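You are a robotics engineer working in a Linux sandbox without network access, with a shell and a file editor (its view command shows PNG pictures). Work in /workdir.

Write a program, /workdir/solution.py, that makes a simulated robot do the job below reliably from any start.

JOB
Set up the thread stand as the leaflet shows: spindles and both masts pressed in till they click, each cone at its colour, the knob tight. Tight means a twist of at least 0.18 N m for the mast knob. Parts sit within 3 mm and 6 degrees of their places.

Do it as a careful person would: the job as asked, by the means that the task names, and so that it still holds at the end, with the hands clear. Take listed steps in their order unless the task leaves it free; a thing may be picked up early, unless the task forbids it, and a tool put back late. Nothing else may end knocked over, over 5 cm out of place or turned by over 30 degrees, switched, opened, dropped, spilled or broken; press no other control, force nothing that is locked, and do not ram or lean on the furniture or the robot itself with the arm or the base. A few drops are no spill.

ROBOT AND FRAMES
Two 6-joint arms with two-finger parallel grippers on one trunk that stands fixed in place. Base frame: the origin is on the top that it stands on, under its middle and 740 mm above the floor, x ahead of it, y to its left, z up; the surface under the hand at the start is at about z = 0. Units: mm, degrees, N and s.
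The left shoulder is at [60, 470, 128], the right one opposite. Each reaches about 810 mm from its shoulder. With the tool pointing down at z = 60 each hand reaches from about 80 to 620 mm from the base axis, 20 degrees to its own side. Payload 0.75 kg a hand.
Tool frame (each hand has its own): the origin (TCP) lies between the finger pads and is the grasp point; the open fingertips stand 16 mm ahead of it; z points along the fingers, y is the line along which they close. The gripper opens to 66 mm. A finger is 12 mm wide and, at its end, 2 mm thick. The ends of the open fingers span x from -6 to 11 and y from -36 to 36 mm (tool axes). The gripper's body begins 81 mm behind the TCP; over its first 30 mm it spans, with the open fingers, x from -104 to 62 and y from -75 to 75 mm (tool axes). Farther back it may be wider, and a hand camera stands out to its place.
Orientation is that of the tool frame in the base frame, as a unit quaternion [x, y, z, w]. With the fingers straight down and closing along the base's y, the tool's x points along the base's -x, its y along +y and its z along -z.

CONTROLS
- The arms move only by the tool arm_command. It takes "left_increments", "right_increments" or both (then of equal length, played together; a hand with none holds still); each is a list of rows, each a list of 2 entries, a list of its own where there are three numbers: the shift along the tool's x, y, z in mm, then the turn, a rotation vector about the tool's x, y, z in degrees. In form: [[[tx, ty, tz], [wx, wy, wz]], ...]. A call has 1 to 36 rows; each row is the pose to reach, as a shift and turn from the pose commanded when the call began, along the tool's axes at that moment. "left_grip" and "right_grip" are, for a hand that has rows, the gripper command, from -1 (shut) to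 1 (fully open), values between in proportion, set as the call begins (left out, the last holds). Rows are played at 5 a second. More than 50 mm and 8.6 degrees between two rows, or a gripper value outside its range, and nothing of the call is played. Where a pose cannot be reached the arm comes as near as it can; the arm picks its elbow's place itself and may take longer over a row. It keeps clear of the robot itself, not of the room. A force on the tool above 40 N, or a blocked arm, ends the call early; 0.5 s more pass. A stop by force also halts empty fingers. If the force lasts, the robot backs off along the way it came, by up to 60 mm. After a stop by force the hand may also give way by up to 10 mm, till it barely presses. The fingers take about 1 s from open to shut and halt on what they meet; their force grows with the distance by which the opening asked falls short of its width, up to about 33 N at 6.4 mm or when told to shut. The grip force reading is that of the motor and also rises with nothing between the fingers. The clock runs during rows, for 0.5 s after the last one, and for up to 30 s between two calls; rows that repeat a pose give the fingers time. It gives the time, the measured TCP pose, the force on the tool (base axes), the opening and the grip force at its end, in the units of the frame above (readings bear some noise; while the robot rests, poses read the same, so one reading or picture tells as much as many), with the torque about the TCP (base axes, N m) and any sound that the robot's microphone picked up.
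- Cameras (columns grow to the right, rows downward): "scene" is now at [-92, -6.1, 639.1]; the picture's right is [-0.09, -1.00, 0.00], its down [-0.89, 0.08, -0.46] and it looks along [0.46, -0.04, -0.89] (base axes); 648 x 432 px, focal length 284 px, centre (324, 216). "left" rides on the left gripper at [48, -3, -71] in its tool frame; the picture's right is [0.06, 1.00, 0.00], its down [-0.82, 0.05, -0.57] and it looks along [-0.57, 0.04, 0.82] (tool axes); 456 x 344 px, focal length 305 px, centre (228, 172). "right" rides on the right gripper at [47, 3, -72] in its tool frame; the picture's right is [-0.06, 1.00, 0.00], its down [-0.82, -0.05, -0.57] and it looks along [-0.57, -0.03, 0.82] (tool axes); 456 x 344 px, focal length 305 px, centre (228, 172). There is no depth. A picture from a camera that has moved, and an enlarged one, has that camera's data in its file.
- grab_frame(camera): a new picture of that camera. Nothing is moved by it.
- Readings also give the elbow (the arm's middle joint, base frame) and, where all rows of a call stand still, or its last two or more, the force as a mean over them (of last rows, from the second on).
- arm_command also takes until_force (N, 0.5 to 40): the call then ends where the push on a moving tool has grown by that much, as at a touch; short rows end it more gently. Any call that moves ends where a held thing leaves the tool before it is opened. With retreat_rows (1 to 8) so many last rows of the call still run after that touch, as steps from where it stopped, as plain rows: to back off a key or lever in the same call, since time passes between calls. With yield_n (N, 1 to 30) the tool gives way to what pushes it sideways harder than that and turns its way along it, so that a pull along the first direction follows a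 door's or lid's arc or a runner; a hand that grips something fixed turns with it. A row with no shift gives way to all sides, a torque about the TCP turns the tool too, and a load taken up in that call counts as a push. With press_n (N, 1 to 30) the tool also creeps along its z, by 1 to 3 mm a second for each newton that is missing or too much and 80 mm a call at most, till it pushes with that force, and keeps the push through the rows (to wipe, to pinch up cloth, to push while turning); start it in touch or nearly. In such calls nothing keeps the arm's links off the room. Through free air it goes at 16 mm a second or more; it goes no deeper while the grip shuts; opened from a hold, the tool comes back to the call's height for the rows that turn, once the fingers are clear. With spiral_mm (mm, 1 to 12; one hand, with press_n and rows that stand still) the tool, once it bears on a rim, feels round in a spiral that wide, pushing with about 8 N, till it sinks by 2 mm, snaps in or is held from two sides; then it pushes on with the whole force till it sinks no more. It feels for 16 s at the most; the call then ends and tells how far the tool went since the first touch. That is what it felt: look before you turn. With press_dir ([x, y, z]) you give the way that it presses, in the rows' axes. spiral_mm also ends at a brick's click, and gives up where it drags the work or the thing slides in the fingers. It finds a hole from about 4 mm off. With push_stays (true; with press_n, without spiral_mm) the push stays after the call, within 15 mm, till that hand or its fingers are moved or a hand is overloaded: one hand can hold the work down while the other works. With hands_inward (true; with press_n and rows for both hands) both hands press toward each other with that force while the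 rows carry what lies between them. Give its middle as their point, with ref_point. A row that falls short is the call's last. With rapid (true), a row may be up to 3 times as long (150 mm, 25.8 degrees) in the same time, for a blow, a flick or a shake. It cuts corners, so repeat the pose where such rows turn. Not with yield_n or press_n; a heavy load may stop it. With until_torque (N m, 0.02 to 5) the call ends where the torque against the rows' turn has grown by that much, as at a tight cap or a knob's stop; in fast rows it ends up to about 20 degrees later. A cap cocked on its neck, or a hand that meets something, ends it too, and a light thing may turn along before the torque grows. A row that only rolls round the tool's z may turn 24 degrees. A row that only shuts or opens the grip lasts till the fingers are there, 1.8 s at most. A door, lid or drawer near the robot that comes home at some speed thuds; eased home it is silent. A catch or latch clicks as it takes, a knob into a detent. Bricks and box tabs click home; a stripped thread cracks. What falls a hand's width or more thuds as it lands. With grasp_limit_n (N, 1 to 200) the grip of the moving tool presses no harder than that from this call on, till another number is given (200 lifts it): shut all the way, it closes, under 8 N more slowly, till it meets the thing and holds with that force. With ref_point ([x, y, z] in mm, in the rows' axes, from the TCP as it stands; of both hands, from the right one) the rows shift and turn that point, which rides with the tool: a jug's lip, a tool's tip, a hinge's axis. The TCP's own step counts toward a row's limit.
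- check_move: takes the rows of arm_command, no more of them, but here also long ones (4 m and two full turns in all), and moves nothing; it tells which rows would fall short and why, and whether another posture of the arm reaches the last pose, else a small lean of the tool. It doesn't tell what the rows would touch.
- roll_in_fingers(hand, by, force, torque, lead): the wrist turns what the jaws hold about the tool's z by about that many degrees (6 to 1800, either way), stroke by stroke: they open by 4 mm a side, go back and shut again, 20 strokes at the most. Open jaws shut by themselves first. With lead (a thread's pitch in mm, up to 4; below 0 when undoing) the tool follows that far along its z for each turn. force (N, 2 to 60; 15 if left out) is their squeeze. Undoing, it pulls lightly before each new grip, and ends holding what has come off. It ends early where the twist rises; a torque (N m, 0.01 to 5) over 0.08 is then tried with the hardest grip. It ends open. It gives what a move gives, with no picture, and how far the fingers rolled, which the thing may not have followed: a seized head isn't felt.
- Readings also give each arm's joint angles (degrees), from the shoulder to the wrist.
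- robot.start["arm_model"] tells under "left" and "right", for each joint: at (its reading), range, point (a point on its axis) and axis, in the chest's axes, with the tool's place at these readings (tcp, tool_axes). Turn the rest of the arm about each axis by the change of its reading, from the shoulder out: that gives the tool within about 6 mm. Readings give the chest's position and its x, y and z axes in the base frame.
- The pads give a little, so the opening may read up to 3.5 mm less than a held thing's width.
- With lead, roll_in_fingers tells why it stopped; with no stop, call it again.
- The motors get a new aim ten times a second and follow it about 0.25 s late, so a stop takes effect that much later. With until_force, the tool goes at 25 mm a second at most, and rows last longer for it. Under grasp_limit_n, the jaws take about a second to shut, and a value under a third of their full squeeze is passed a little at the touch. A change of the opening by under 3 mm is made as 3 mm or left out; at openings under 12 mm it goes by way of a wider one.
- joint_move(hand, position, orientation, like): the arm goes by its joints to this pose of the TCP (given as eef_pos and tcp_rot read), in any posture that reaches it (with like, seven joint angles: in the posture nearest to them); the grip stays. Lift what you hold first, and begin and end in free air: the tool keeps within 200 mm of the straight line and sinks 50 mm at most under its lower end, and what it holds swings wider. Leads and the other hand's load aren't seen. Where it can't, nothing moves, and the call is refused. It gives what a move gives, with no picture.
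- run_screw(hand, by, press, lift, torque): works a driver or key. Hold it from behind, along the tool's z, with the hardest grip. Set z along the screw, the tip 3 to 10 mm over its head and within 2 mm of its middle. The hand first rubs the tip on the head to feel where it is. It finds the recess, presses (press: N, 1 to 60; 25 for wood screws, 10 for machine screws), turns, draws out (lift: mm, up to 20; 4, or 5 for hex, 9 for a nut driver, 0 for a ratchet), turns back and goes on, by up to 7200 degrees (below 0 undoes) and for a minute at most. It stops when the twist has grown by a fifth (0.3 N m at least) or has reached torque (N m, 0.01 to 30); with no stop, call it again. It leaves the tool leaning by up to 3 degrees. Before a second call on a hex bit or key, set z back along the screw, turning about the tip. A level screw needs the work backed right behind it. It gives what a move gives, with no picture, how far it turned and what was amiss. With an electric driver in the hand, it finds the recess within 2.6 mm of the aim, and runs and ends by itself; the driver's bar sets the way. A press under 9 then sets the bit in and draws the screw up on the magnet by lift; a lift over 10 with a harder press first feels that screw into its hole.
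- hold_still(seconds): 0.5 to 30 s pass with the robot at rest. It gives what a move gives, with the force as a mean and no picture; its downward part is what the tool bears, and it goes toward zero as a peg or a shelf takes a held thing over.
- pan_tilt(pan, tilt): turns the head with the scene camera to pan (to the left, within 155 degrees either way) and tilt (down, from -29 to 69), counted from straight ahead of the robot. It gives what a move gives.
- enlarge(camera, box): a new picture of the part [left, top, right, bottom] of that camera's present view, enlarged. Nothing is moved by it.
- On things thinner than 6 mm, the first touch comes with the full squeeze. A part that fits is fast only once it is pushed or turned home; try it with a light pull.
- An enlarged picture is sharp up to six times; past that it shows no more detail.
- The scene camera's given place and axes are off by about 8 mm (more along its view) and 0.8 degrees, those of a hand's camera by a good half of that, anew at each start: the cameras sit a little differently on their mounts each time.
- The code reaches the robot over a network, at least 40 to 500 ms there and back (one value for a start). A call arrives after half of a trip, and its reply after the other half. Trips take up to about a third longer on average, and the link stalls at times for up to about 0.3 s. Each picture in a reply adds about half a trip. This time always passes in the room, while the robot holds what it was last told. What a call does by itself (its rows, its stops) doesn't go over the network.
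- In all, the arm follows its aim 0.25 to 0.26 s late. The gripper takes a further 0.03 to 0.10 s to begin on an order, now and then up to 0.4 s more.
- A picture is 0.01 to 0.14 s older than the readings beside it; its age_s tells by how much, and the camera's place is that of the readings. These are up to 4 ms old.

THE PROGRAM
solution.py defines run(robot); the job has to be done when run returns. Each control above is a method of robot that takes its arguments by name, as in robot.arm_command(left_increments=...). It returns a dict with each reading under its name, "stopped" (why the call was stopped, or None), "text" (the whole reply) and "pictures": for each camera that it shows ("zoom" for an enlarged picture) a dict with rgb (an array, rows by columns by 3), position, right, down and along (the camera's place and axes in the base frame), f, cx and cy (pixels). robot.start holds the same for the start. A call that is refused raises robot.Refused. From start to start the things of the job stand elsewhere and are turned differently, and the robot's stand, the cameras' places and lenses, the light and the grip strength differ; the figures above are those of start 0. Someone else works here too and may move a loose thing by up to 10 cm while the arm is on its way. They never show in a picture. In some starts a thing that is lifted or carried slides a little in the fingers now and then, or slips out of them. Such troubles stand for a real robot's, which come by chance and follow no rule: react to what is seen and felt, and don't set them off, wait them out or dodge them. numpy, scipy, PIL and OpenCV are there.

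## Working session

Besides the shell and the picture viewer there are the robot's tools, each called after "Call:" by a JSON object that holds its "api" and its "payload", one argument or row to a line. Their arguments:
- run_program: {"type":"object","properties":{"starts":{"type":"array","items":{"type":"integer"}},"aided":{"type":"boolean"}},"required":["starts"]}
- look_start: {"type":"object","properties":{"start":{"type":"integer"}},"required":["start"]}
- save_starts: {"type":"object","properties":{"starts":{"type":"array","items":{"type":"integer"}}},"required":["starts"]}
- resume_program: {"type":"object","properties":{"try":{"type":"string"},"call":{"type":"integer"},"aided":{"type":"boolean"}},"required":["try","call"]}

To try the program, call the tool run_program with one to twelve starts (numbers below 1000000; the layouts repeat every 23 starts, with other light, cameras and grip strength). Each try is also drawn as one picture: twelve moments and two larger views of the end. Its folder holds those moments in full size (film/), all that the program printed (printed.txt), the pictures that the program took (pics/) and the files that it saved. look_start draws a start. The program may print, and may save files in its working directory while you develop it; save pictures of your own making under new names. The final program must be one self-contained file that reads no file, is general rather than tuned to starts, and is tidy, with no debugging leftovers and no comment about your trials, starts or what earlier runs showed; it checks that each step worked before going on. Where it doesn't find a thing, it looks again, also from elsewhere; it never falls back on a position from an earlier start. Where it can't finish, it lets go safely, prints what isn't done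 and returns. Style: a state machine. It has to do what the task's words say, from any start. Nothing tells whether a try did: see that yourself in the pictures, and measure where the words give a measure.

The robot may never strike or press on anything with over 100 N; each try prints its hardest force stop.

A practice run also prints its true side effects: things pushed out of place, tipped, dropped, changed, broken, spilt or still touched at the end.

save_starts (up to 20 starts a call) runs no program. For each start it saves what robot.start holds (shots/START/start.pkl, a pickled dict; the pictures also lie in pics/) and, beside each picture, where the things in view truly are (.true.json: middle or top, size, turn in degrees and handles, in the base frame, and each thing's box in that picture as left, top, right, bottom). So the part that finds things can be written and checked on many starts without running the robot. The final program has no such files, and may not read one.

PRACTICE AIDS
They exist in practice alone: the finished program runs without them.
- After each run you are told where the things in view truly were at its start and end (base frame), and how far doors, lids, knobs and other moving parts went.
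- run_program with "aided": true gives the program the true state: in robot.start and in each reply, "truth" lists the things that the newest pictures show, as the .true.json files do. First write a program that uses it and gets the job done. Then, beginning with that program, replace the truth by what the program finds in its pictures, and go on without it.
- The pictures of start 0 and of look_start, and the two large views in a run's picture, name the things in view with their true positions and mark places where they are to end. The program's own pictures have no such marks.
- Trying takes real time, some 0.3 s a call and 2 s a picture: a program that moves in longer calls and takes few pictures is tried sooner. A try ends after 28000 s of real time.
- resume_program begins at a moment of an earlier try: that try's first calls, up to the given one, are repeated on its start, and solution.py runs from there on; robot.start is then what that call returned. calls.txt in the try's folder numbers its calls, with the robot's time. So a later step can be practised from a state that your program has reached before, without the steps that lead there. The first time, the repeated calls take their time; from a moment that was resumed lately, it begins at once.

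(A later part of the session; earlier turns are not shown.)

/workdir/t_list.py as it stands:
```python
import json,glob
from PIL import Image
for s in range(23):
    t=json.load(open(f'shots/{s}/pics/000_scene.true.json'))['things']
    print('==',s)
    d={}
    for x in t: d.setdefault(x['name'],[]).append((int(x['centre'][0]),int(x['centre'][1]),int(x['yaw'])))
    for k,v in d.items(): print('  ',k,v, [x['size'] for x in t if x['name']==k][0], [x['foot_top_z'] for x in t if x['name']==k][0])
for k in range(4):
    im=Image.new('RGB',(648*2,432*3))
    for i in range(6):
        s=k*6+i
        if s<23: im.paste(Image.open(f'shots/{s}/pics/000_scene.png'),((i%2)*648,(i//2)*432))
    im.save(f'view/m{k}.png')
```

View /workdir/view/m0.png

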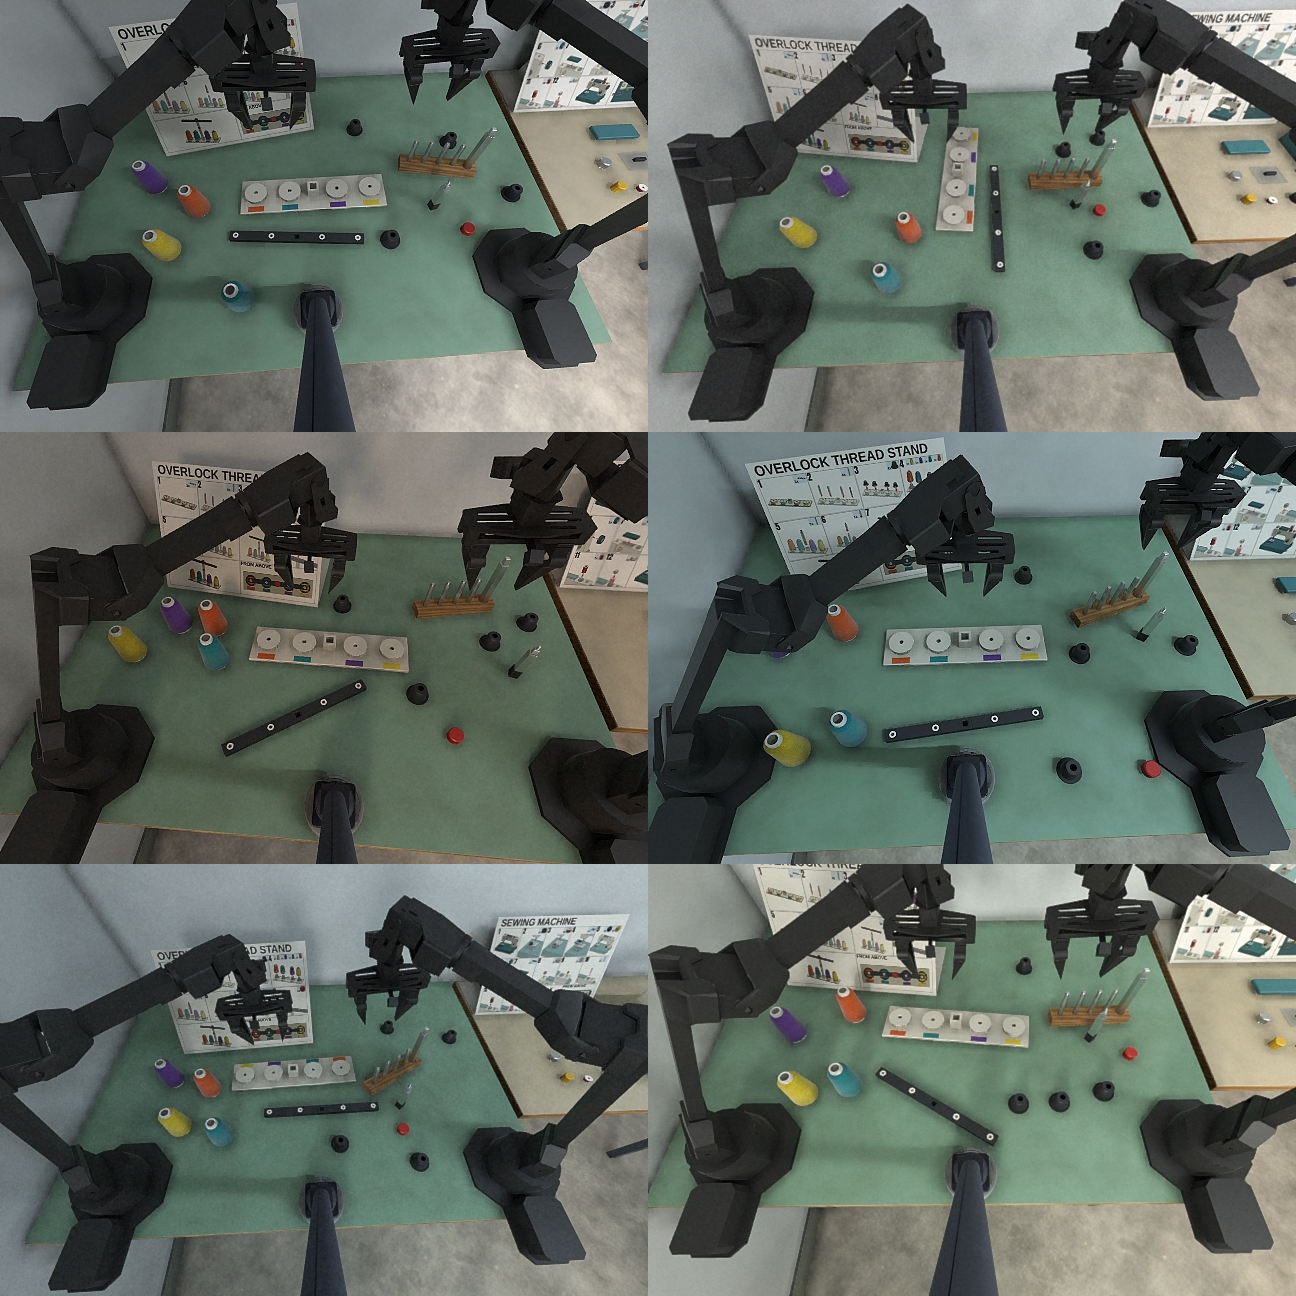

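View /workdir/view/m1.png

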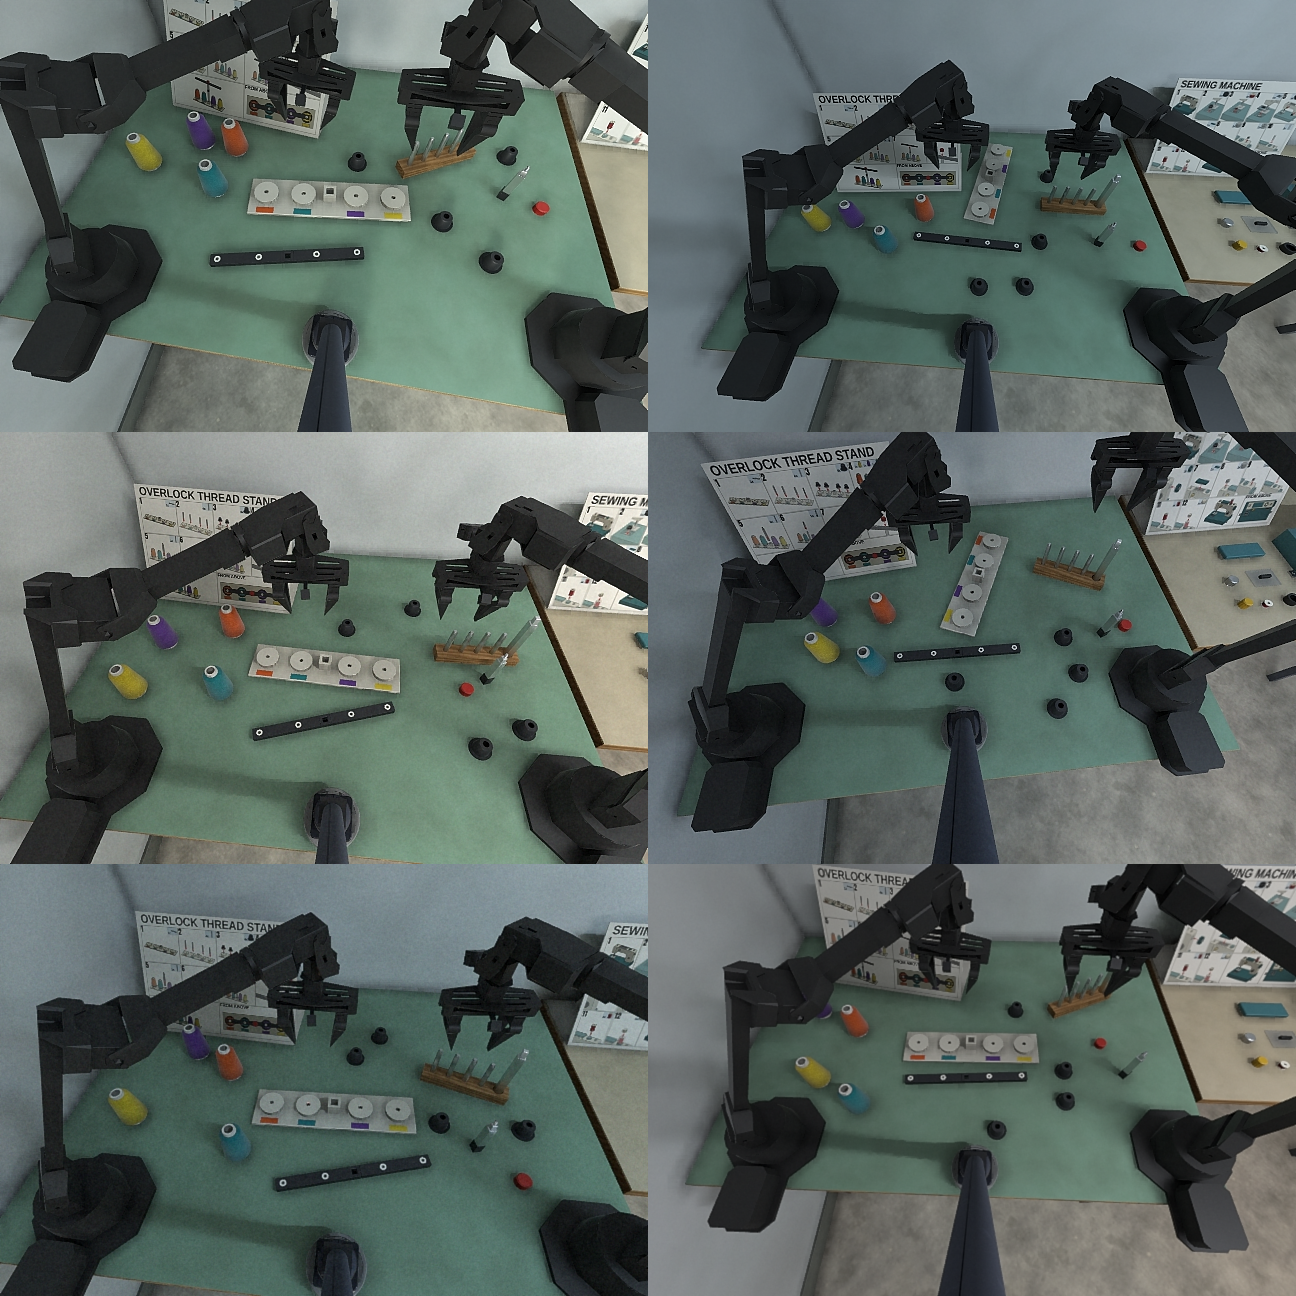

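View /workdir/view/m2.png

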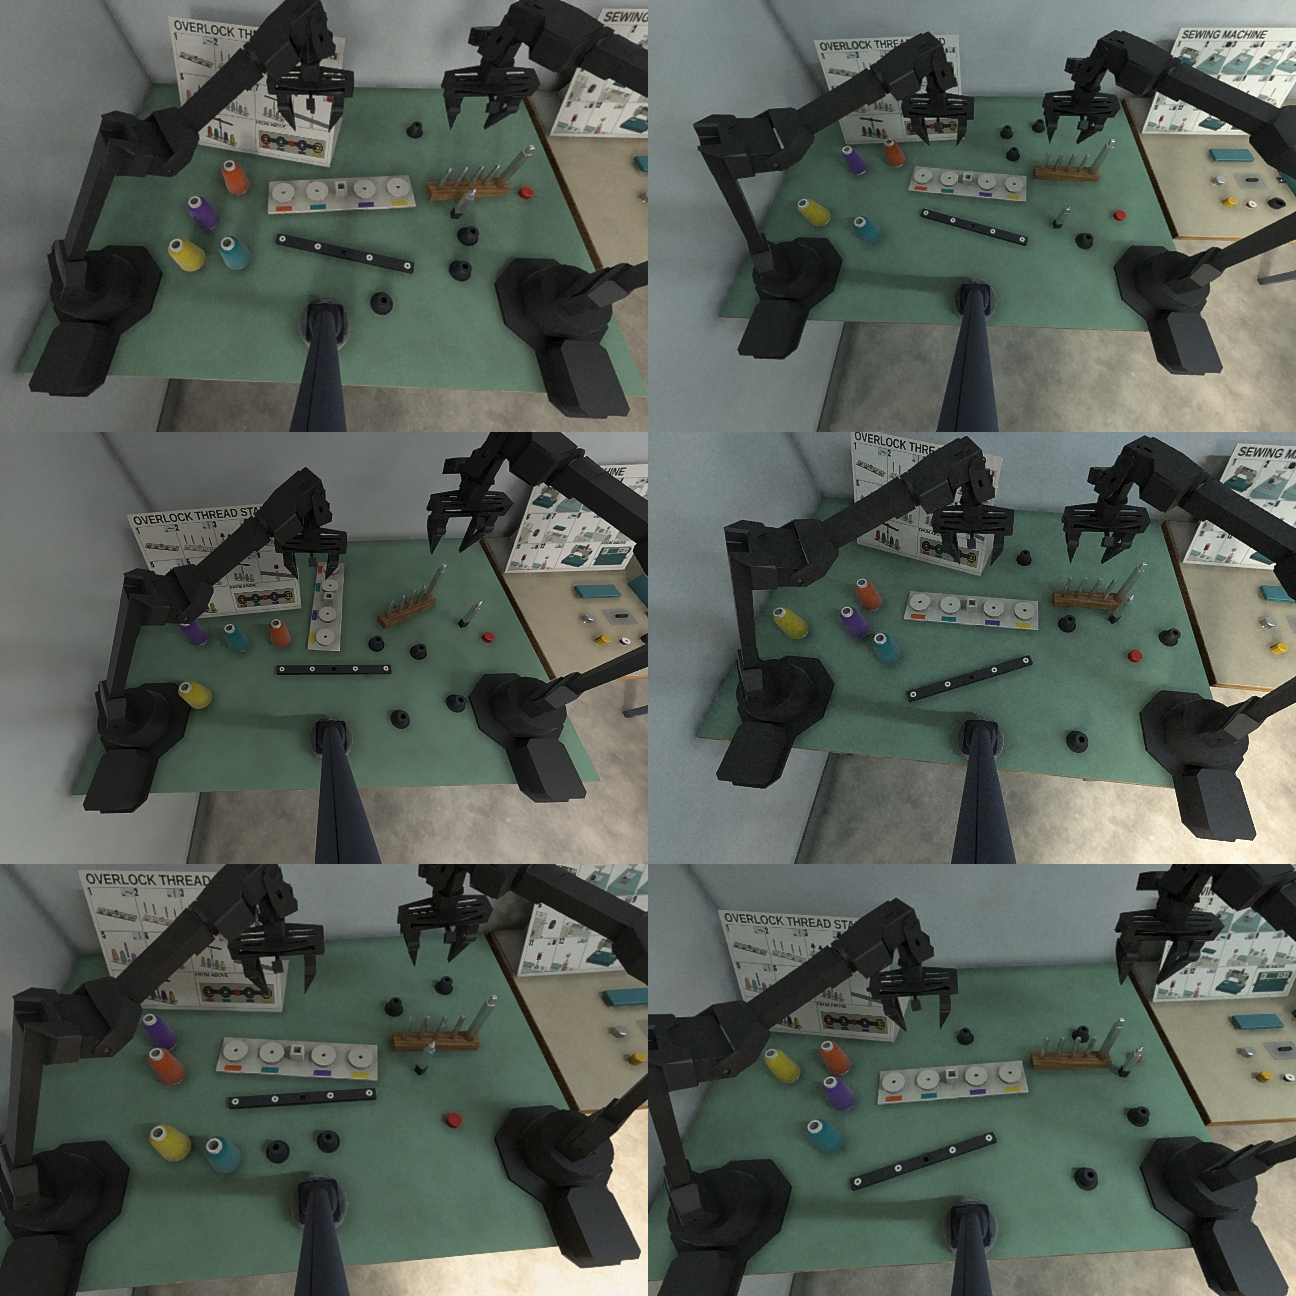

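View /workdir/view/m3.png

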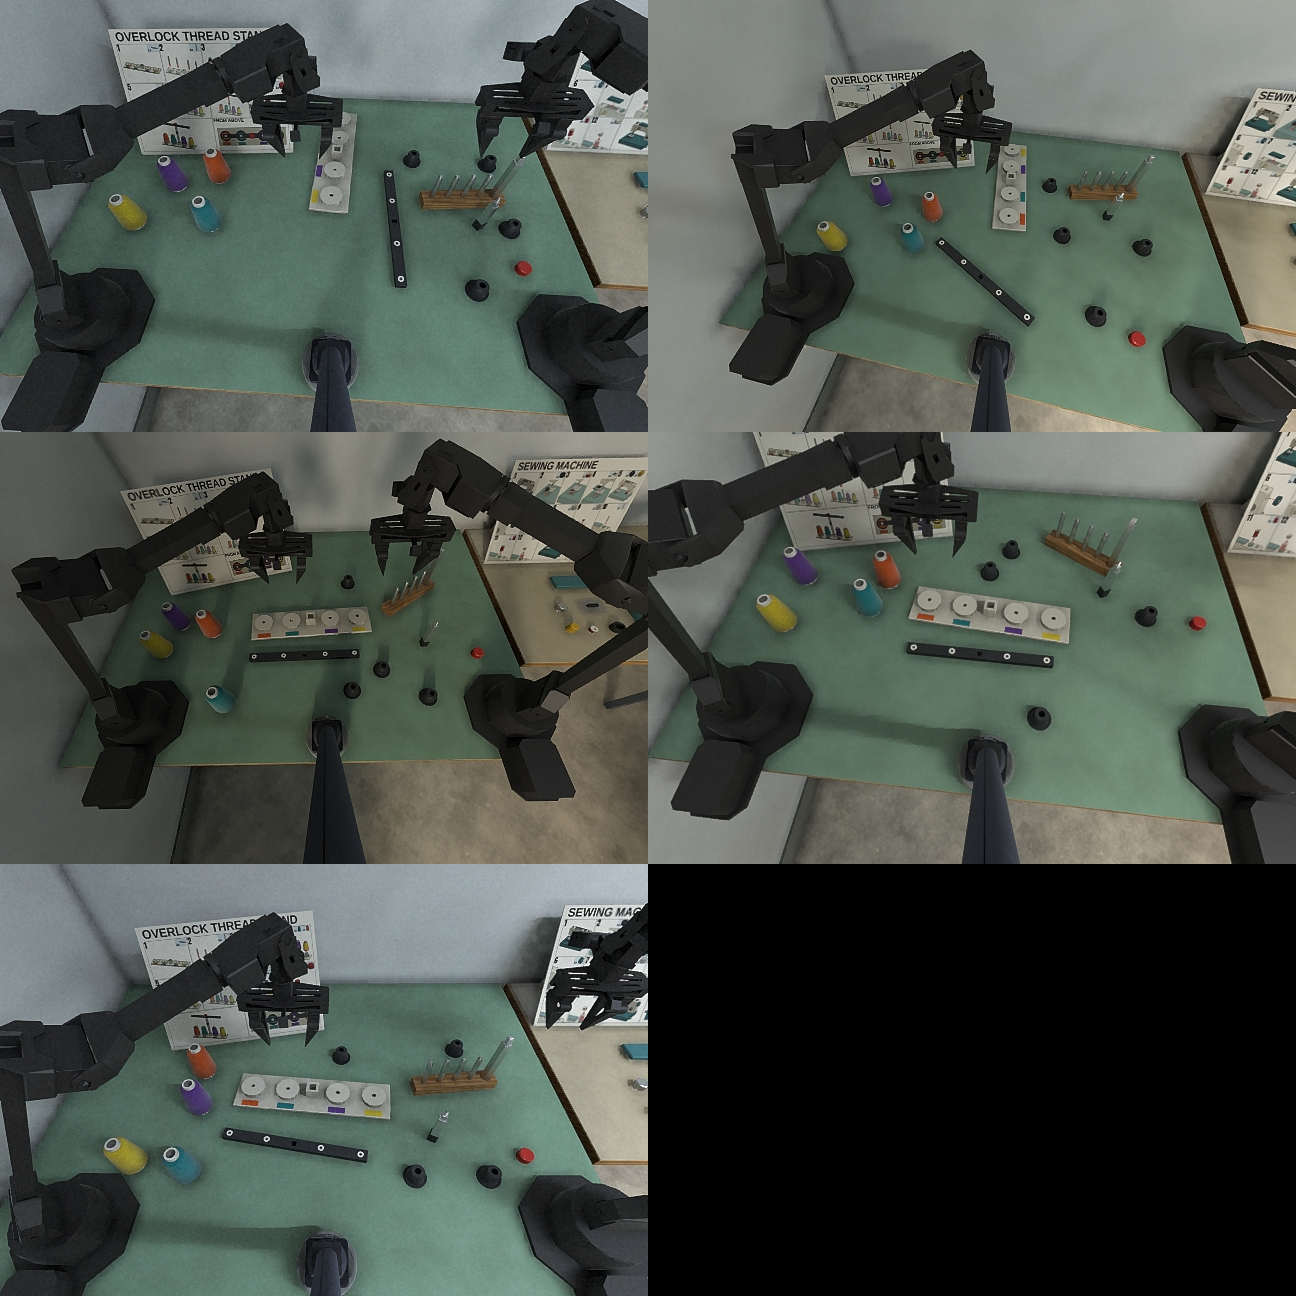

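```bash
cd /workdir; python3 t_list.py | tail -64 | cut -c1-110
```

```text
== 15
   thread stand base [(350, 52, -90)] [370.0, 97.0, 39.0] [0.0, 39.0]
   cone holder [(560, -91, -152), (331, -212, 44), (22, -218, 47), (315, -481, -147)] [48.0, 48.0, 32.0] [0.0,
   overlock cone [(347, 336, -83), (191, 249, -32), (257, 348, -163), (238, 511, 124)] [58.0, 58.0, 95.0] [0.0
   thread guide bar [(149, 34, -66)] [320.0, 24.0, 14.0] [0.0, 14.0]
   spindle [(410, -197, -88), (412, -235, -88), (413, -273, -88), (415, -311, -88)] [12.0, 12.0, 87.0] [15.0, 
   lower mast [(416, -351, -88)] [16.0, 16.0, 158.0] [4.0, 162.0]
   mast extension [(359, -339, -57)] [19.0, 19.0, 115.0] [0.0, 115.0]
== 16
   thread stand base [(329, 25, -99)] [370.0, 97.0, 39.0] [0.0, 39.0]
   cone holder [(123, -28, 155), (524, -375, 86), (111, 76, 150), (462, -228, -84)] [48.0, 48.0, 32.0] [0.0, 3
   overlock cone [(309, 311, 180), (102, 177, 177), (402, 341, 86), (134, 278, -164)] [58.0, 58.0, 95.0] [0.0,
   thread guide bar [(223, 19, -91)] [320.0, 24.0, 14.0] [0.0, 14.0]
   spindle [(350, -225, -94), (348, -263, -94), (345, -301, -94), (343, -338, -94)] [12.0, 12.0, 87.0] [15.0, 
   lower mast [(340, -378, -94)] [16.0, 16.0, 158.0] [4.0, 162.0]
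   mast extension [(274, -252, -58)] [19.0, 19.0, 115.0] [0.0, 115.0]
== 17
   thread stand base [(340, 28, -88)] [370.0, 97.0, 39.0] [0.0, 39.0]
   cone holder [(84, -248, 55), (475, -333, -117), (486, -10, -83), (219, -406, -21)] [48.0, 48.0, 32.0] [0.0,
   overlock cone [(404, 321, -75), (194, 303, 71), (299, 293, -79), (386, 447, -71)] [58.0, 58.0, 95.0] [0.0, 
   thread guide bar [(141, 89, -74)] [320.0, 24.0, 14.0] [0.0, 14.0]
   spindle [(387, -202, -92), (386, -240, -92), (385, -278, -92), (384, -316, -92)] [12.0, 12.0, 87.0] [15.0, 
   lower mast [(383, -356, -92)] [16.0, 16.0, 158.0] [4.0, 162.0]
   mast extension [(343, -409, -99)] [19.0, 19.0, 115.0] [0.0, 115.0]
== 18
   thread stand base [(527, 12, 177)] [370.0, 97.0, 39.0] [0.0, 39.0]
   cone holder [(529, -198, -85), (164, -302, 126), (524, -402, 131), (321, -410, -106)] [48.0, 48.0, 32.0] [0
   overlock cone [(440, 313, -169), (293, 301, -55), (406, 417, 50), (287, 481, 96)] [58.0, 58.0, 95.0] [0.0, 
   thread guide bar [(320, -136, -178)] [320.0, 24.0, 14.0] [0.0, 14.0]
   spindle [(390, -229, -85), (393, -266, -85), (397, -304, -85), (400, -342, -85)] [12.0, 12.0, 87.0] [15.0, 
   lower mast [(404, -382, -85)] [16.0, 16.0, 158.0] [4.0, 162.0]
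   mast extension [(326, -337, -63)] [19.0, 19.0, 115.0] [0.0, 115.0]
== 19
   thread stand base [(523, 18, 5)] [370.0, 97.0, 39.0] [0.0, 39.0]
   cone holder [(143, -228, -28), (532, -106, 24), (350, -147, 155), (354, -362, 91)] [48.0, 48.0, 32.0] [0.0,
   overlock cone [(350, 232, -101), (240, 254, -72), (374, 398, 20), (202, 466, -111)] [58.0, 58.0, 95.0] [0.0
   thread guide bar [(181, 55, -122)] [320.0, 24.0, 14.0] [0.0, 14.0]
   spindle [(516, -189, -79), (523, -226, -79), (531, -263, -79), (538, -300, -79)] [12.0, 12.0, 87.0] [15.0, 
   lower mast [(546, -340, -79)] [16.0, 16.0, 158.0] [4.0, 162.0]
   mast extension [(443, -275, -87)] [19.0, 19.0, 115.0] [0.0, 115.0]
== 20
   thread stand base [(348, 42, -87)] [370.0, 97.0, 39.0] [0.0, 39.0]
   cone holder [(125, -71, 176), (103, -273, 153), (184, -159, 77), (512, -84, 157)] [48.0, 48.0, 32.0] [0.0, 
   overlock cone [(326, 345, -165), (97, 269, -166), (355, 450, 91), (259, 480, 4)] [58.0, 58.0, 95.0] [0.0, 9
   thread guide bar [(232, 60, -89)] [320.0, 24.0, 14.0] [0.0, 14.0]
   spindle [(398, -214, -55), (419, -245, -55), (441, -277, -55), (463, -308, -55)] [12.0, 12.0, 87.0] [15.0, 
   lower mast [(486, -341, -55)] [16.0, 16.0, 158.0] [4.0, 162.0]
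   mast extension [(268, -294, -87)] [19.0, 19.0, 115.0] [0.0, 115.0]
== 21
   thread stand base [(337, 19, -95)] [370.0, 97.0, 39.0] [0.0, 39.0]
   cone holder [(541, -21, 67), (101, -99, -73), (463, 29, 75), (366, -344, -54)] [48.0, 48.0, 32.0] [0.0, 32.
   overlock cone [(413, 276, 179), (327, 301, 72), (403, 487, 56), (266, 491, 101)] [58.0, 58.0, 95.0] [0.0, 9
   thread guide bar [(227, 33, -90)] [320.0, 24.0, 14.0] [0.0, 14.0]
   spindle [(584, -137, -122), (563, -169, -122), (543, -201, -122), (523, -234, -122)] [12.0, 12.0, 87.0] [15
   lower mast [(502, -268, -122)] [16.0, 16.0, 158.0] [4.0, 162.0]
   mast extension [(426, -248, -62)] [19.0, 19.0, 115.0] [0.0, 115.0]
== 22
   thread stand base [(357, 36, -96)] [370.0, 97.0, 39.0] [0.0, 39.0]
   cone holder [(481, -36, -12), (161, -330, -1), (161, -179, 166), (504, -339, -119)] [48.0, 48.0, 32.0] [0.0
   overlock cone [(433, 313, -38), (168, 290, 119), (328, 300, 93), (187, 408, 140)] [58.0, 58.0, 95.0] [0.0, 
   thread guide bar [(228, 73, -100)] [320.0, 24.0, 14.0] [0.0, 14.0]
   spindle [(382, -229, -84), (386, -267, -84), (390, -305, -84), (395, -343, -84)] [12.0, 12.0, 87.0] [15.0, 
   lower mast [(399, -382, -84)] [16.0, 16.0, 158.0] [4.0, 162.0]
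   mast extension [(248, -232, -116)] [19.0, 19.0, 115.0] [0.0, 115.0]
```

```bash
cd /workdir; cat > solution.py <<'E'
import numpy as np, pickle
from scipy.spatial.transform import Rotation as Rot
def run(robot):
    r=robot.start
    print(r.keys())
    print(r.get('truth'))
    # move arms outward and up
    def rows(hand,r,dp,n):
        R=Rot.from_quat(r[hand+'_tcp_rot']).as_matrix()
        d=R.T@np.array(dp,float)
        return [[list(map(float,d*(i+1)/n)),[0,0,0]] for i in range(n)]
    r=robot.arm_command(left_increments=rows('left',r,[-140,130,60],8),right_increments=rows('right',r,[-140,-100,60],8))
    print(r['text']); print(r.keys()); print({k:v for k,v in r.items() if k not in('text','pictures')}); print(r['pictures'].keys())
    r=robot.grab_frame(camera='scene'); print(r['text'],r.keys())
    for box in ([100,0,320,160],[230,165,400,255],[390,115,540,245],[130,150,270,320],[420,175,480,240],[225,222,305,252],[285,172,345,212],[370,222,410,255],[450,215,486,242],[395,125,505,185]):
        r=robot.enlarge(camera='scene',box=box)
        print(r['text']); print({k:(v.shape if k=='rgb' else v) for k,v in r['pictures']['zoom'].items()})
    r=robot.pan_tilt(pan=20,tilt=40); print(r['text'],r['pictures'].keys())
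E
```

```text
(no output)
```

Call:
{"api": "run_program", "payload": {
  "starts": [0],
  "aided": true
}}

```text
start 0: the program ran to its end; ended at 5 s after 13 calls; force stops 0; side effects: none; picture: runs/004_start0/film.png
truly, at the start (base frame, mm): thread stand base middle [294.0, -5.0, 20.0], turned -90.0 degrees; cone holder middle [444.0, -402.0, 16.0], turned 111.0 degrees; overlock cone middle [271.0, 283.0, 48.0], turned -175.0 degrees; cone holder middle [156.0, -182.0, 16.0], turned -148.0 degrees; overlock cone middle [40.0, 164.0, 48.0], turned -158.0 degrees; cone holder middle [509.0, -138.0, 16.0], turned 128.0 degrees; overlock cone middle [347.0, 401.0, 48.0], turned -19.0 degrees; cone holder middle [261.0, -520.0, 16.0], turned 113.0 degrees; overlock cone middle [163.0, 339.0, 48.0], turned -9.0 degrees; thread guide bar middle [175.0, 41.0, 7.0], turned 85.0 degrees; spindle middle [370.0, -265.0, 59.0], turned -100.0 degrees; spindle middle [363.0, -302.0, 59.0], turned -100.0 degrees; spindle middle [356.0, -340.0, 59.0], turned -100.0 degrees; spindle middle [349.0, -377.0, 59.0], turned -100.0 degrees; lower mast middle [342.0, -416.0, 83.0], turned -100.0 degrees; mast extension middle [240.0, -306.0, 58.0], turned -77.0 degrees
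truly, at the end (base frame, mm): thread stand base middle [294.0, -5.0, 20.0], turned -90.0 degrees; cone holder middle [444.0, -402.0, 16.0], turned 111.0 degrees; overlock cone middle [271.0, 283.0, 48.0], turned -175.0 degrees; cone holder middle [156.0, -182.0, 16.0], turned -148.0 degrees; overlock cone middle [40.0, 164.0, 48.0], turned -158.0 degrees; cone holder middle [509.0, -138.0, 16.0], turned 128.0 degrees; overlock cone middle [347.0, 401.0, 48.0], turned -19.0 degrees; cone holder middle [261.0, -520.0, 16.0], turned 113.0 degrees; overlock cone middle [163.0, 339.0, 48.0], turned -9.0 degrees; thread guide bar middle [175.0, 41.0, 7.0], turned 85.0 degrees; spindle middle [370.0, -265.0, 59.0], turned -100.0 degrees; spindle middle [363.0, -302.0, 59.0], turned -100.0 degrees; spindle middle [356.0, -340.0, 59.0], turned -100.0 degrees; spindle middle [349.0, -377.0, 59.0], turned -100.0 degrees; lower mast middle [342.0, -416.0, 83.0], turned -100.0 degrees; mast extension middle [240.0, -306.0, 58.0], turned -77.0 degrees
n
{'position': array([-92. ,  -6.1, 639.1]), 'right': array([-0.0894, -0.996 ,  0.    ]), 'down': array([-0.8854,  0.0795, -0.458 ]), 'along': array([ 0.4562, -0.041 , -0.8889]), 'f': 1889.6, 'cx': -513.4, 'cy': 272.5, 'age_s': 0.092, 'rgb': (432, 648, 3)}
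8.10 times; it has an f, cx and cy of its own
{'position': array([-92. ,  -6.1, 639.1]), 'right': array([-0.0894, -0.996 ,  0.    ]), 'down': array([-0.8854,  0.0795, -0.458 ]), 'along': array([ 0.4562, -0.041 , -0.8889]), 'f': 2303.0, 'cx': 801.9, 'cy': 45.9, 'age_s': 0.092, 'rgb': (432, 648, 3)}
10.80 times; it has an f, cx and cy of its own
{'position': array([-92. ,  -6.1, 639.1]), 'right': array([-0.0894, -0.996 ,  0.    ]), 'down': array([-0.8854,  0.0795, -0.458 ]), 'along': array([ 0.4562, -0.041 , -0.8889]), 'f': 3070.6, 'cx': 421.2, 'cy': 475.2, 'age_s': 0.083, 'rgb': (432, 648, 3)}
13.09 times; it has an f, cx and cy of its own
{'position': array([-92. ,  -6.1, 639.1]), 'right': array([-0.0894, -0.996 ,  0.    ]), 'down': array([-0.8854,  0.0795, -0.458 ]), 'along': array([ 0.4562, -0.041 , -0.8889]), 'f': 3721.9, 'cx': -540.0, 'cy': -78.5, 'age_s': 0.07, 'rgb': (432, 648, 3)}
16.00 times; it has an f, cx and cy of its own
{'position': array([-92. ,  -6.1, 639.1]), 'right': array([-0.0894, -0.996 ,  0.    ]), 'down': array([-0.8854,  0.0795, -0.458 ]), 'along': array([ 0.4562, -0.041 , -0.8889]), 'f': 4549.0, 'cx': -1980.0, 'cy': 16.0, 'age_s': 0.093, 'rgb': (432, 648, 3)}
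5.89 times; it has an f, cx and cy of its own
{'position': array([-92. ,  -6.1, 639.1]), 'right': array([-0.0894, -0.996 ,  0.    ]), 'down': array([-0.8854,  0.0795, -0.458 ]), 'along': array([ 0.4562, -0.041 , -0.889 ]), 'f': 1674.9, 'cx': -418.3, 'cy': 575.3, 'age_s': 0.094, 'rgb': (432, 648, 3)}
time: 4.6
left_eef_pos: [143.8, 186.5, 332.0]
left_tcp_rot: [0.001, 1.0, 0.008, 0.0]
left_wrist_force: [0.4, -2.0, 2.2]
left_moment: [-0.11, 0.02, -0.01]
left_gripper_width: 66.0
left_gripper_force: 0.0
left_joint angles: [73.7, -8.4, 0.0, 79.3, -0.2, 110.0, 73.4]
left_elbow: [63.8, 455.0, 434.1]
right_eef_pos: [207.5, -336.5, 322.2]
right_tcp_rot: [-0.002, 1.0, -0.001, -0.002]
right_wrist_force: [2.0, 1.7, 1.2]
right_moment: [0.04, -0.1, 0.01]
right_gripper_width: 66.0
right_gripper_force: 0.2
right_joint angles: [42.1, -27.0, 0.0, 97.6, 0.1, 109.7, 41.9]
right_elbow: [-1.9, -526.1, 422.0]
chest position: [0.1, 0.0, 128.2]
chest axes: [[1.0, 0.0, 0.0], [0.0, 1.0, 0.0], [0.0, 0.0, 1.0]]
head pan, tilt: [20.0, 39.9] dict_keys([])
```

```bash
cd /workdir; ls -R runs/004_start0; cat runs/004_start0/calls.txt | cut -c1-250; head -c 5500 runs/004_start0/printed.txt | tail -c 3000
```

```text
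runs/004_start0:
calls.txt
film
film.png
pics
printed.txt
solution.py

runs/004_start0/film:
00_0s.png
01_0s.png
02_0s.png
03_2s.png
04_2s.png
05_2s.png
06_2s.png
07_2s.png
08_2s.png
09_5s.png
10_5s.png
11_5s.png

runs/004_start0/pics:
000_left.json
000_left.png
000_right.json
000_right.png
000_scene.json
000_scene.png
002_scene.json
002_scene.png
003_zoom.json
003_zoom.png
004_zoom.json
004_zoom.png
005_zoom.json
005_zoom.png
006_zoom.json
006_zoom.png
007_zoom.json
007_zoom.png
008_zoom.json
008_zoom.png
009_zoom.json
009_zoom.png
010_zoom.json
010_zoom.png
011_zoom.json
011_zoom.png
012_zoom.json
012_zoom.png
1 2.2 s arm_command
2 2.2 s grab_frame
3 2.4 s enlarge
4 2.4 s enlarge
5 2.5 s enlarge
6 2.6 s enlarge
7 2.7 s enlarge
8 2.8 s enlarge
9 2.9 s enlarge
10 3.0 s enlarge
11 3.1 s enlarge
12 3.2 s enlarge
13 4.6 s pan_tilt
]}, {'name': 'mast extension', 'centre': [240.0, -306.0, 58.0], 'size': [19.0, 19.0, 115.0], 'yaw': -77.0, 'tilt': 0, 'foot_top_z': [0.0, 115.0]}]
time: 2.2
left_eef_pos: [145.0, 185.9, 332.1]
left_tcp_rot: [0.001, 1.0, 0.007, 0.0]
left_wrist_force: [1.1, -3.5, 1.5]
left_moment: [-0.07, 0.03, 0.0]
left_gripper_width: 66.0
left_gripper_force: 0.1
left_joint angles: [73.4, -8.3, 0.0, 79.1, -0.2, 110.0, 73.3]
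left_elbow: [64.1, 455.1, 433.2]
right_eef_pos: [208.4, -336.2, 322.3]
right_tcp_rot: [-0.002, 1.0, -0.001, -0.001]
right_wrist_force: [2.1, 2.0, 1.7]
right_moment: [0.08, -0.05, 0.0]
right_gripper_width: 66.0
right_gripper_force: 0.0
right_joint angles: [42.0, -26.9, 0.0, 97.5, 0.1, 109.5, 41.8]
right_elbow: [-1.0, -525.1, 423.1]
left joints allow a turn about the tool's z of: [240.0, -100.0]
right joints allow a turn about the tool's z of: [130.0, -210.0]
chest position: [0.1, 0.0, 128.2]
chest axes: [[1.0, 0.0, 0.0], [0.0, 1.0, 0.0], [0.0, 0.0, 1.0]]
head pan, tilt: [-5.1, 62.7]
dict_keys(['stopped', 'text', 'time', 'left_eef_pos', 'left_tcp_rot', 'left_wrist_force', 'left_moment', 'left_gripper_width', 'left_gripper_force', 'left_joint angles', 'left_elbow', 'right_eef_pos', 'right_tcp_rot', 'right_wrist_force', 'right_moment', 'right_gripper_width', 'right_gripper_force', 'right_joint angles', 'right_elbow', "left joints allow a turn about the tool's z of", "right joints allow a turn about the tool's z of", 'chest position', 'chest axes', 'head pan, tilt', 'truth', 'pictures'])
{'stopped': None, 'time': 2.2, 'left_eef_pos': [145.0, 185.9, 332.1], 'left_tcp_rot': [0.001, 1.0, 0.007, 0.0], 'left_wrist_force': [1.1, -3.5, 1.5], 'left_moment': [-0.07, 0.03, 0.0], 'left_gripper_width': 66.0, 'left_gripper_force': 0.1, 'left_joint angles': [73.4, -8.3, 0.0, 79.1, -0.2, 110.0, 73.3], 'left_elbow': [64.1, 455.1, 433.2], 'right_eef_pos': [208.4, -336.2, 322.3], 'right_tcp_rot': [-0.002, 1.0, -0.001, -0.001], 'right_wrist_force': [2.1, 2.0, 1.7], 'right_moment': [0.08, -0.05, 0.0], 'right_gripper_width': 66.0, 'right_gripper_force': 0.0, 'right_joint angles': [42.0, -26.9, 0.0, 97.5, 0.1, 109.5, 41.8], 'right_elbow': [-1.0, -525.1, 423.1], "left joints allow a turn about the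 tool's z of": [240.0, -100.0], "right joints allow a turn about the tool's z of": [130.0, -210.0], 'chest position': [0.1, 0.0, 128.2], 'chest axes': [[1.0, 0.0, 0.0], [0.0, 1.0, 0.0], [0.0, 0.0, 1.0]], 'head pan, tilt': [-5.1, 62.7], 'truth': [{'name': 'thread stand base', 'centre': [294.0, -5.0, 20.0], 'size': [370.0, 97.0, 39.0], 'yaw': -90.0, 'tilt': 0, 'foot_top_z': [0.0, 39.0]}, {'name': 'cone holder', 'centre': [444.0, -402.0, 16.0], 'size': [48.0, 48.0, 32.0], 'yaw': 111.0, 'tilt': 0, 'foot_top_z': [0.0, 32.0]}, {'name': 'overlock cone', 'centre': [271.0, 283.0, 48.0], 'size': [58.0, 58.0, 95.0], 'yaw': -175.0, 'tilt': 0, 'foot_top_z': [0.0, 95.0]}, {'name': 'cone holder', 'centre': [156.0, -182.0, 16.0], 'size': [48.0, 48.0, 32.0], 'yaw': -148.0, 'tilt': 0, 'foot_top_z'
```

View /workdir/runs/004_start0/pics/003_zoom.png

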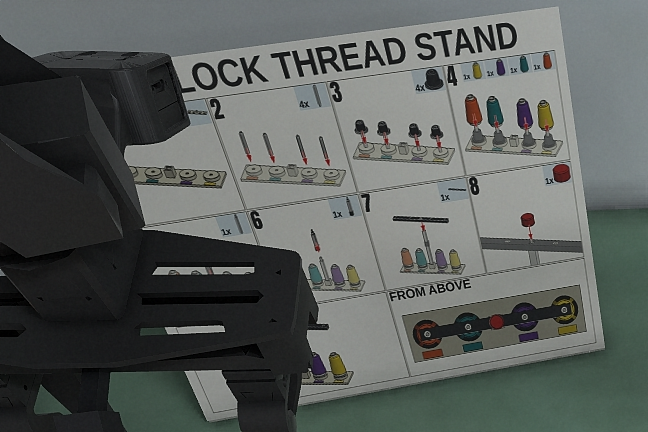

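```bash
cd /workdir; cat > mont.py <<'E'
import sys
from PIL import Image
# usage: mont.py out cols scale files...
out,cols,sc=sys.argv[1],int(sys.argv[2]),float(sys.argv[3]); fs=sys.argv[4:]
ims=[Image.open(f).convert('RGB') for f in fs]
ims=[i.resize((int(i.width*sc),int(i.height*sc)),Image.LANCZOS) for i in ims]
w=max(i.width for i in ims);h=max(i.height for i in ims)
M=Image.new('RGB',(w*cols,h*((len(ims)+cols-1)//cols)))
for k,i in enumerate(ims): M.paste(i,((k%cols)*w,(k//cols)*h))
M.save(out)
E
P=runs/004_start0/pics; python3 mont.py view/a.png 2 1 $P/004_zoom.png $P/005_zoom.png $P/006_zoom.png $P/007_zoom.png $P/008_zoom.png $P/012_zoom.png; python3 mont.py view/b.png 3 0.7 $P/009_zoom.png $P/010_zoom.png $P/011_zoom.png
```

```text
(no output)
```

View /workdir/view/a.png

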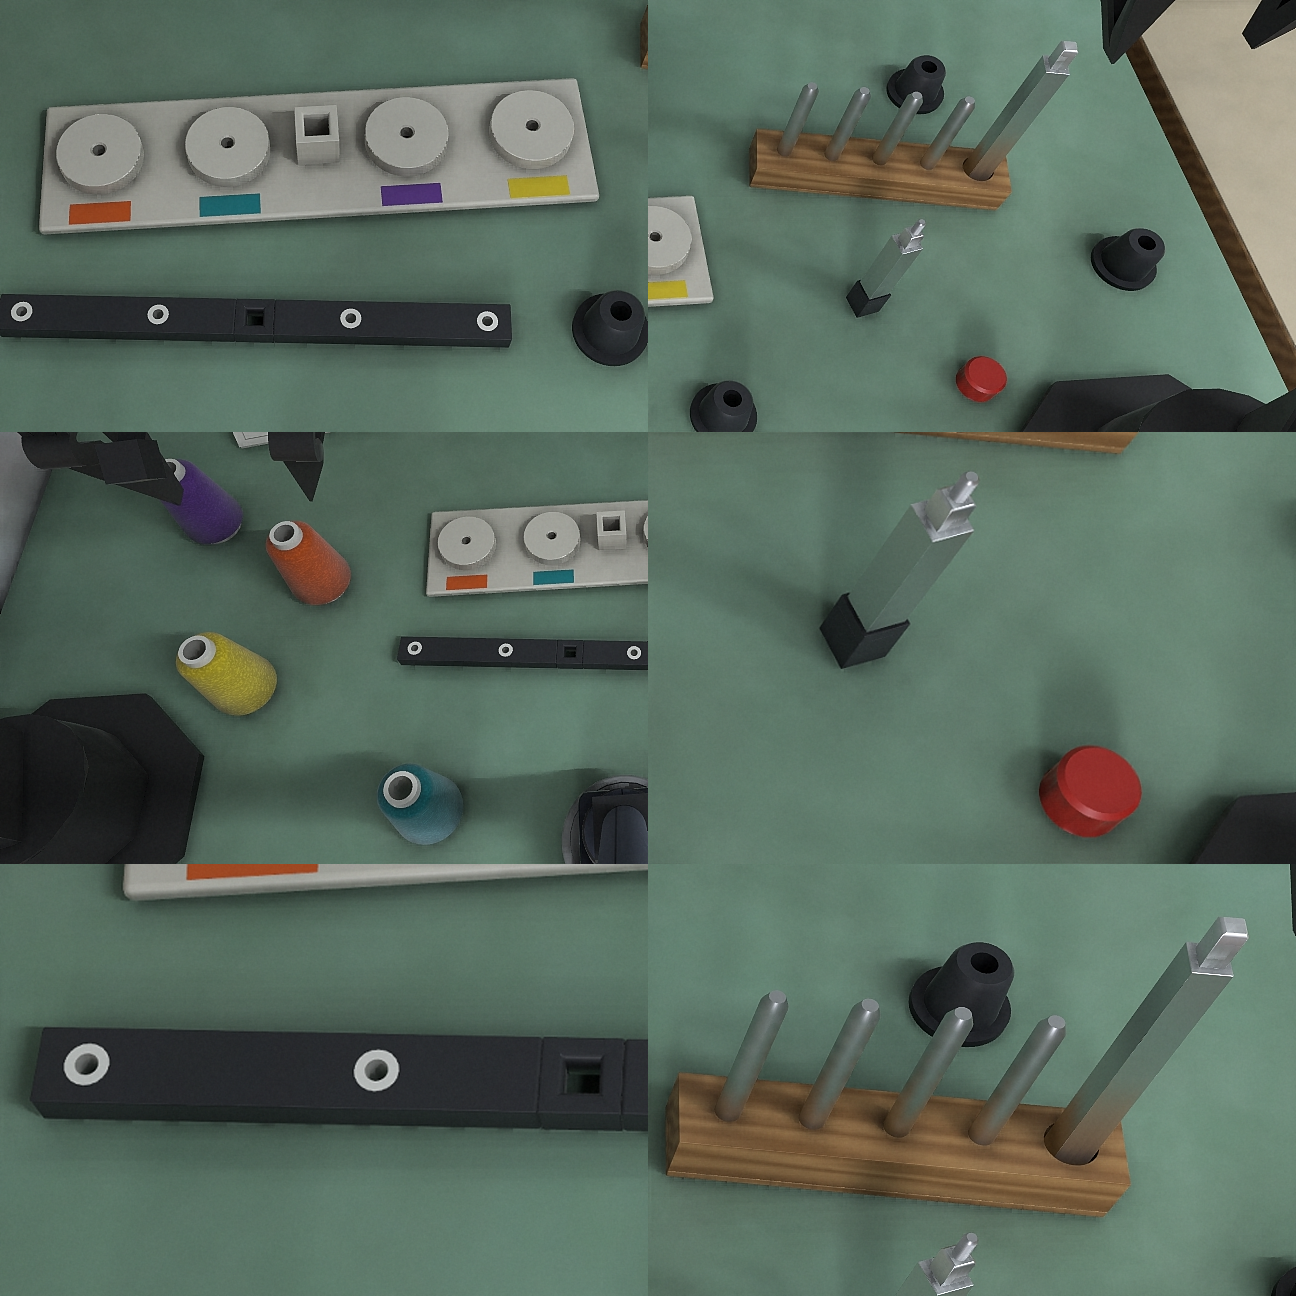

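View /workdir/view/b.png

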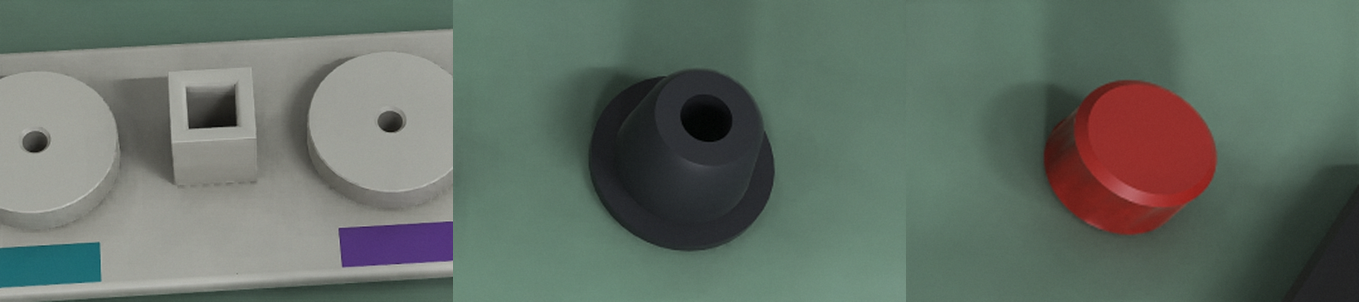

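```bash
cd /workdir; mkdir -p src; cat > src/xlib.py <<'E'
import numpy as np, pickle
from scipy.spatial.transform import Rotation as Rot
np.set_printoptions(precision=2,suppress=True,linewidth=160)
def down(az,tilt=0.):
    """tool pointing down; az = direction the camera looks to (deg); tilt toward az"""
    R0=np.array([[-1,0,0],[0,1,0],[0,0,-1.]])
    return Rot.from_euler('z',az,degrees=True).as_matrix()@Rot.from_euler('y',-tilt,degrees=True).as_matrix()@R0
class X:
    def __init__(s,robot):
        s.robot=robot; s.r=robot.start; s.log=[]; s.cmd={h:s.meas(h) for h in('left','right')}
    def meas(s,h): return np.array(s.r[h+'_eef_pos'],float),Rot.from_quat(s.r[h+'_tcp_rot']).as_matrix()
    def call(s,name,**k):
        r=getattr(s.robot,name)(**k)
        if 'left_eef_pos' in r: s.r=r
        s.log.append((name,k,{a:b for a,b in r.items() if a!='pictures'},{c:{a:b for a,b in p.items() if a!='rgb'} for c,p in r.get('pictures',{}).items()},dict(s.cmd)))
        return r
    def rows(s,h,way,step=35,ang=7):
        p0,R0=s.cmd[h]; out=[]; pa,Ra=p0,R0
        for pb,Rb in way:
            pb=np.array(pb,float); rv=Rot.from_matrix(Ra.T@Rb).as_rotvec()
            n=int(max(1,np.ceil(np.linalg.norm(pb-pa)/step),np.ceil(np.degrees(np.linalg.norm(rv))/ang)))
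            for i in range(1,n+1):
                p=pa+(pb-pa)*i/n; R=Ra@Rot.from_rotvec(rv*i/n).as_matrix()
                out.append([(R0.T@(p-p0)).tolist(),np.degrees(Rot.from_matrix(R0.T@R).as_rotvec()).tolist()])
            pa,Ra=pb,Rb
        return out,(pa,Ra)
    def go(s,h,*way,step=35,ang=7,hold=0,grip=None,**k):
        rows,end=s.rows(h,way,step,ang); rows+=[rows[-1]]*hold
        if grip is not None: k[h+'_grip']=grip
        s.cmd[h]=end
        r=s.call('arm_command',**{h+'_increments':rows},**k)
        p,R=s.meas(h)
        print(h,'t',r['time'],'cmd',end[0],'err',p-end[0],np.degrees(Rot.from_matrix(R@end[1].T).as_rotvec()),'F',r[h+'_wrist_force'],'w',r[h+'_gripper_width'],r[h+'_gripper_force'],r['stopped'] or '')
        ex=[l for l in r['text'].split('\n') if not l.startswith(('left_','right_','chest','head','time','left joints','right joints'))]
        if ex: print('   ',ex)
        return r
    def save(s): pickle.dump((s.robot.start['arm_model'] if 'arm_model' in s.robot.start else None,s.log),open('log.pkl','wb'))
E
cat src/xlib.py - > solution.py <<'E'
def run(robot):
    x=X(robot)
    x.go('left',([250,420,300],down(-20)))
    x.go('left',([150,250,200],down(-60)))
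    x.call('grab_frame',camera='scene')
    x.call('enlarge',camera='scene',box=[100,0,320,160])
    x.call('enlarge',camera='scene',box=[105,20,215,110])
    x.call('enlarge',camera='scene',box=[205,5,315,100])
    x.call('enlarge',camera='scene',box=[150,80,320,160])
    for p,az in (([300,-60,220],90),([300,-40,150],90),([290,-20,90],90),([290,-10,150],0),([270,-20,200],0)):
        x.go('right',(p,down(az)),hold=2)
        x.call('grab_frame',camera='right')
    x.go('right',([304,-5,100],down(0)),hold=2)
    x.call('grab_frame',camera='right')
    x.go('right',([304,-5,38],down(0)),hold=2,step=15)
    x.call('grab_frame',camera='right')
    x.call('enlarge',camera='scene',box=[260,130,400,230])
    x.go('right',([304,-5,38],down(0)),hold=6,grip=-1)
    x.call('grab_frame',camera='right')
    x.go('right',([304,-5,90],down(0)),hold=4,step=10)
    print(x.call('hold_still',seconds=1)['text'])
    x.call('grab_frame',camera='scene')
    x.go('right',([290,-60,90],down(40)),hold=2,step=10,ang=3)
    x.go('right',([290,-60,36],down(40)),hold=2,step=10,ang=3)
    x.go('right',([290,-60,36],down(40)),hold=5,grip=1)
    x.go('right',([290,-60,150],down(40)))
    x.save()
E
```

```text
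(no output)
```

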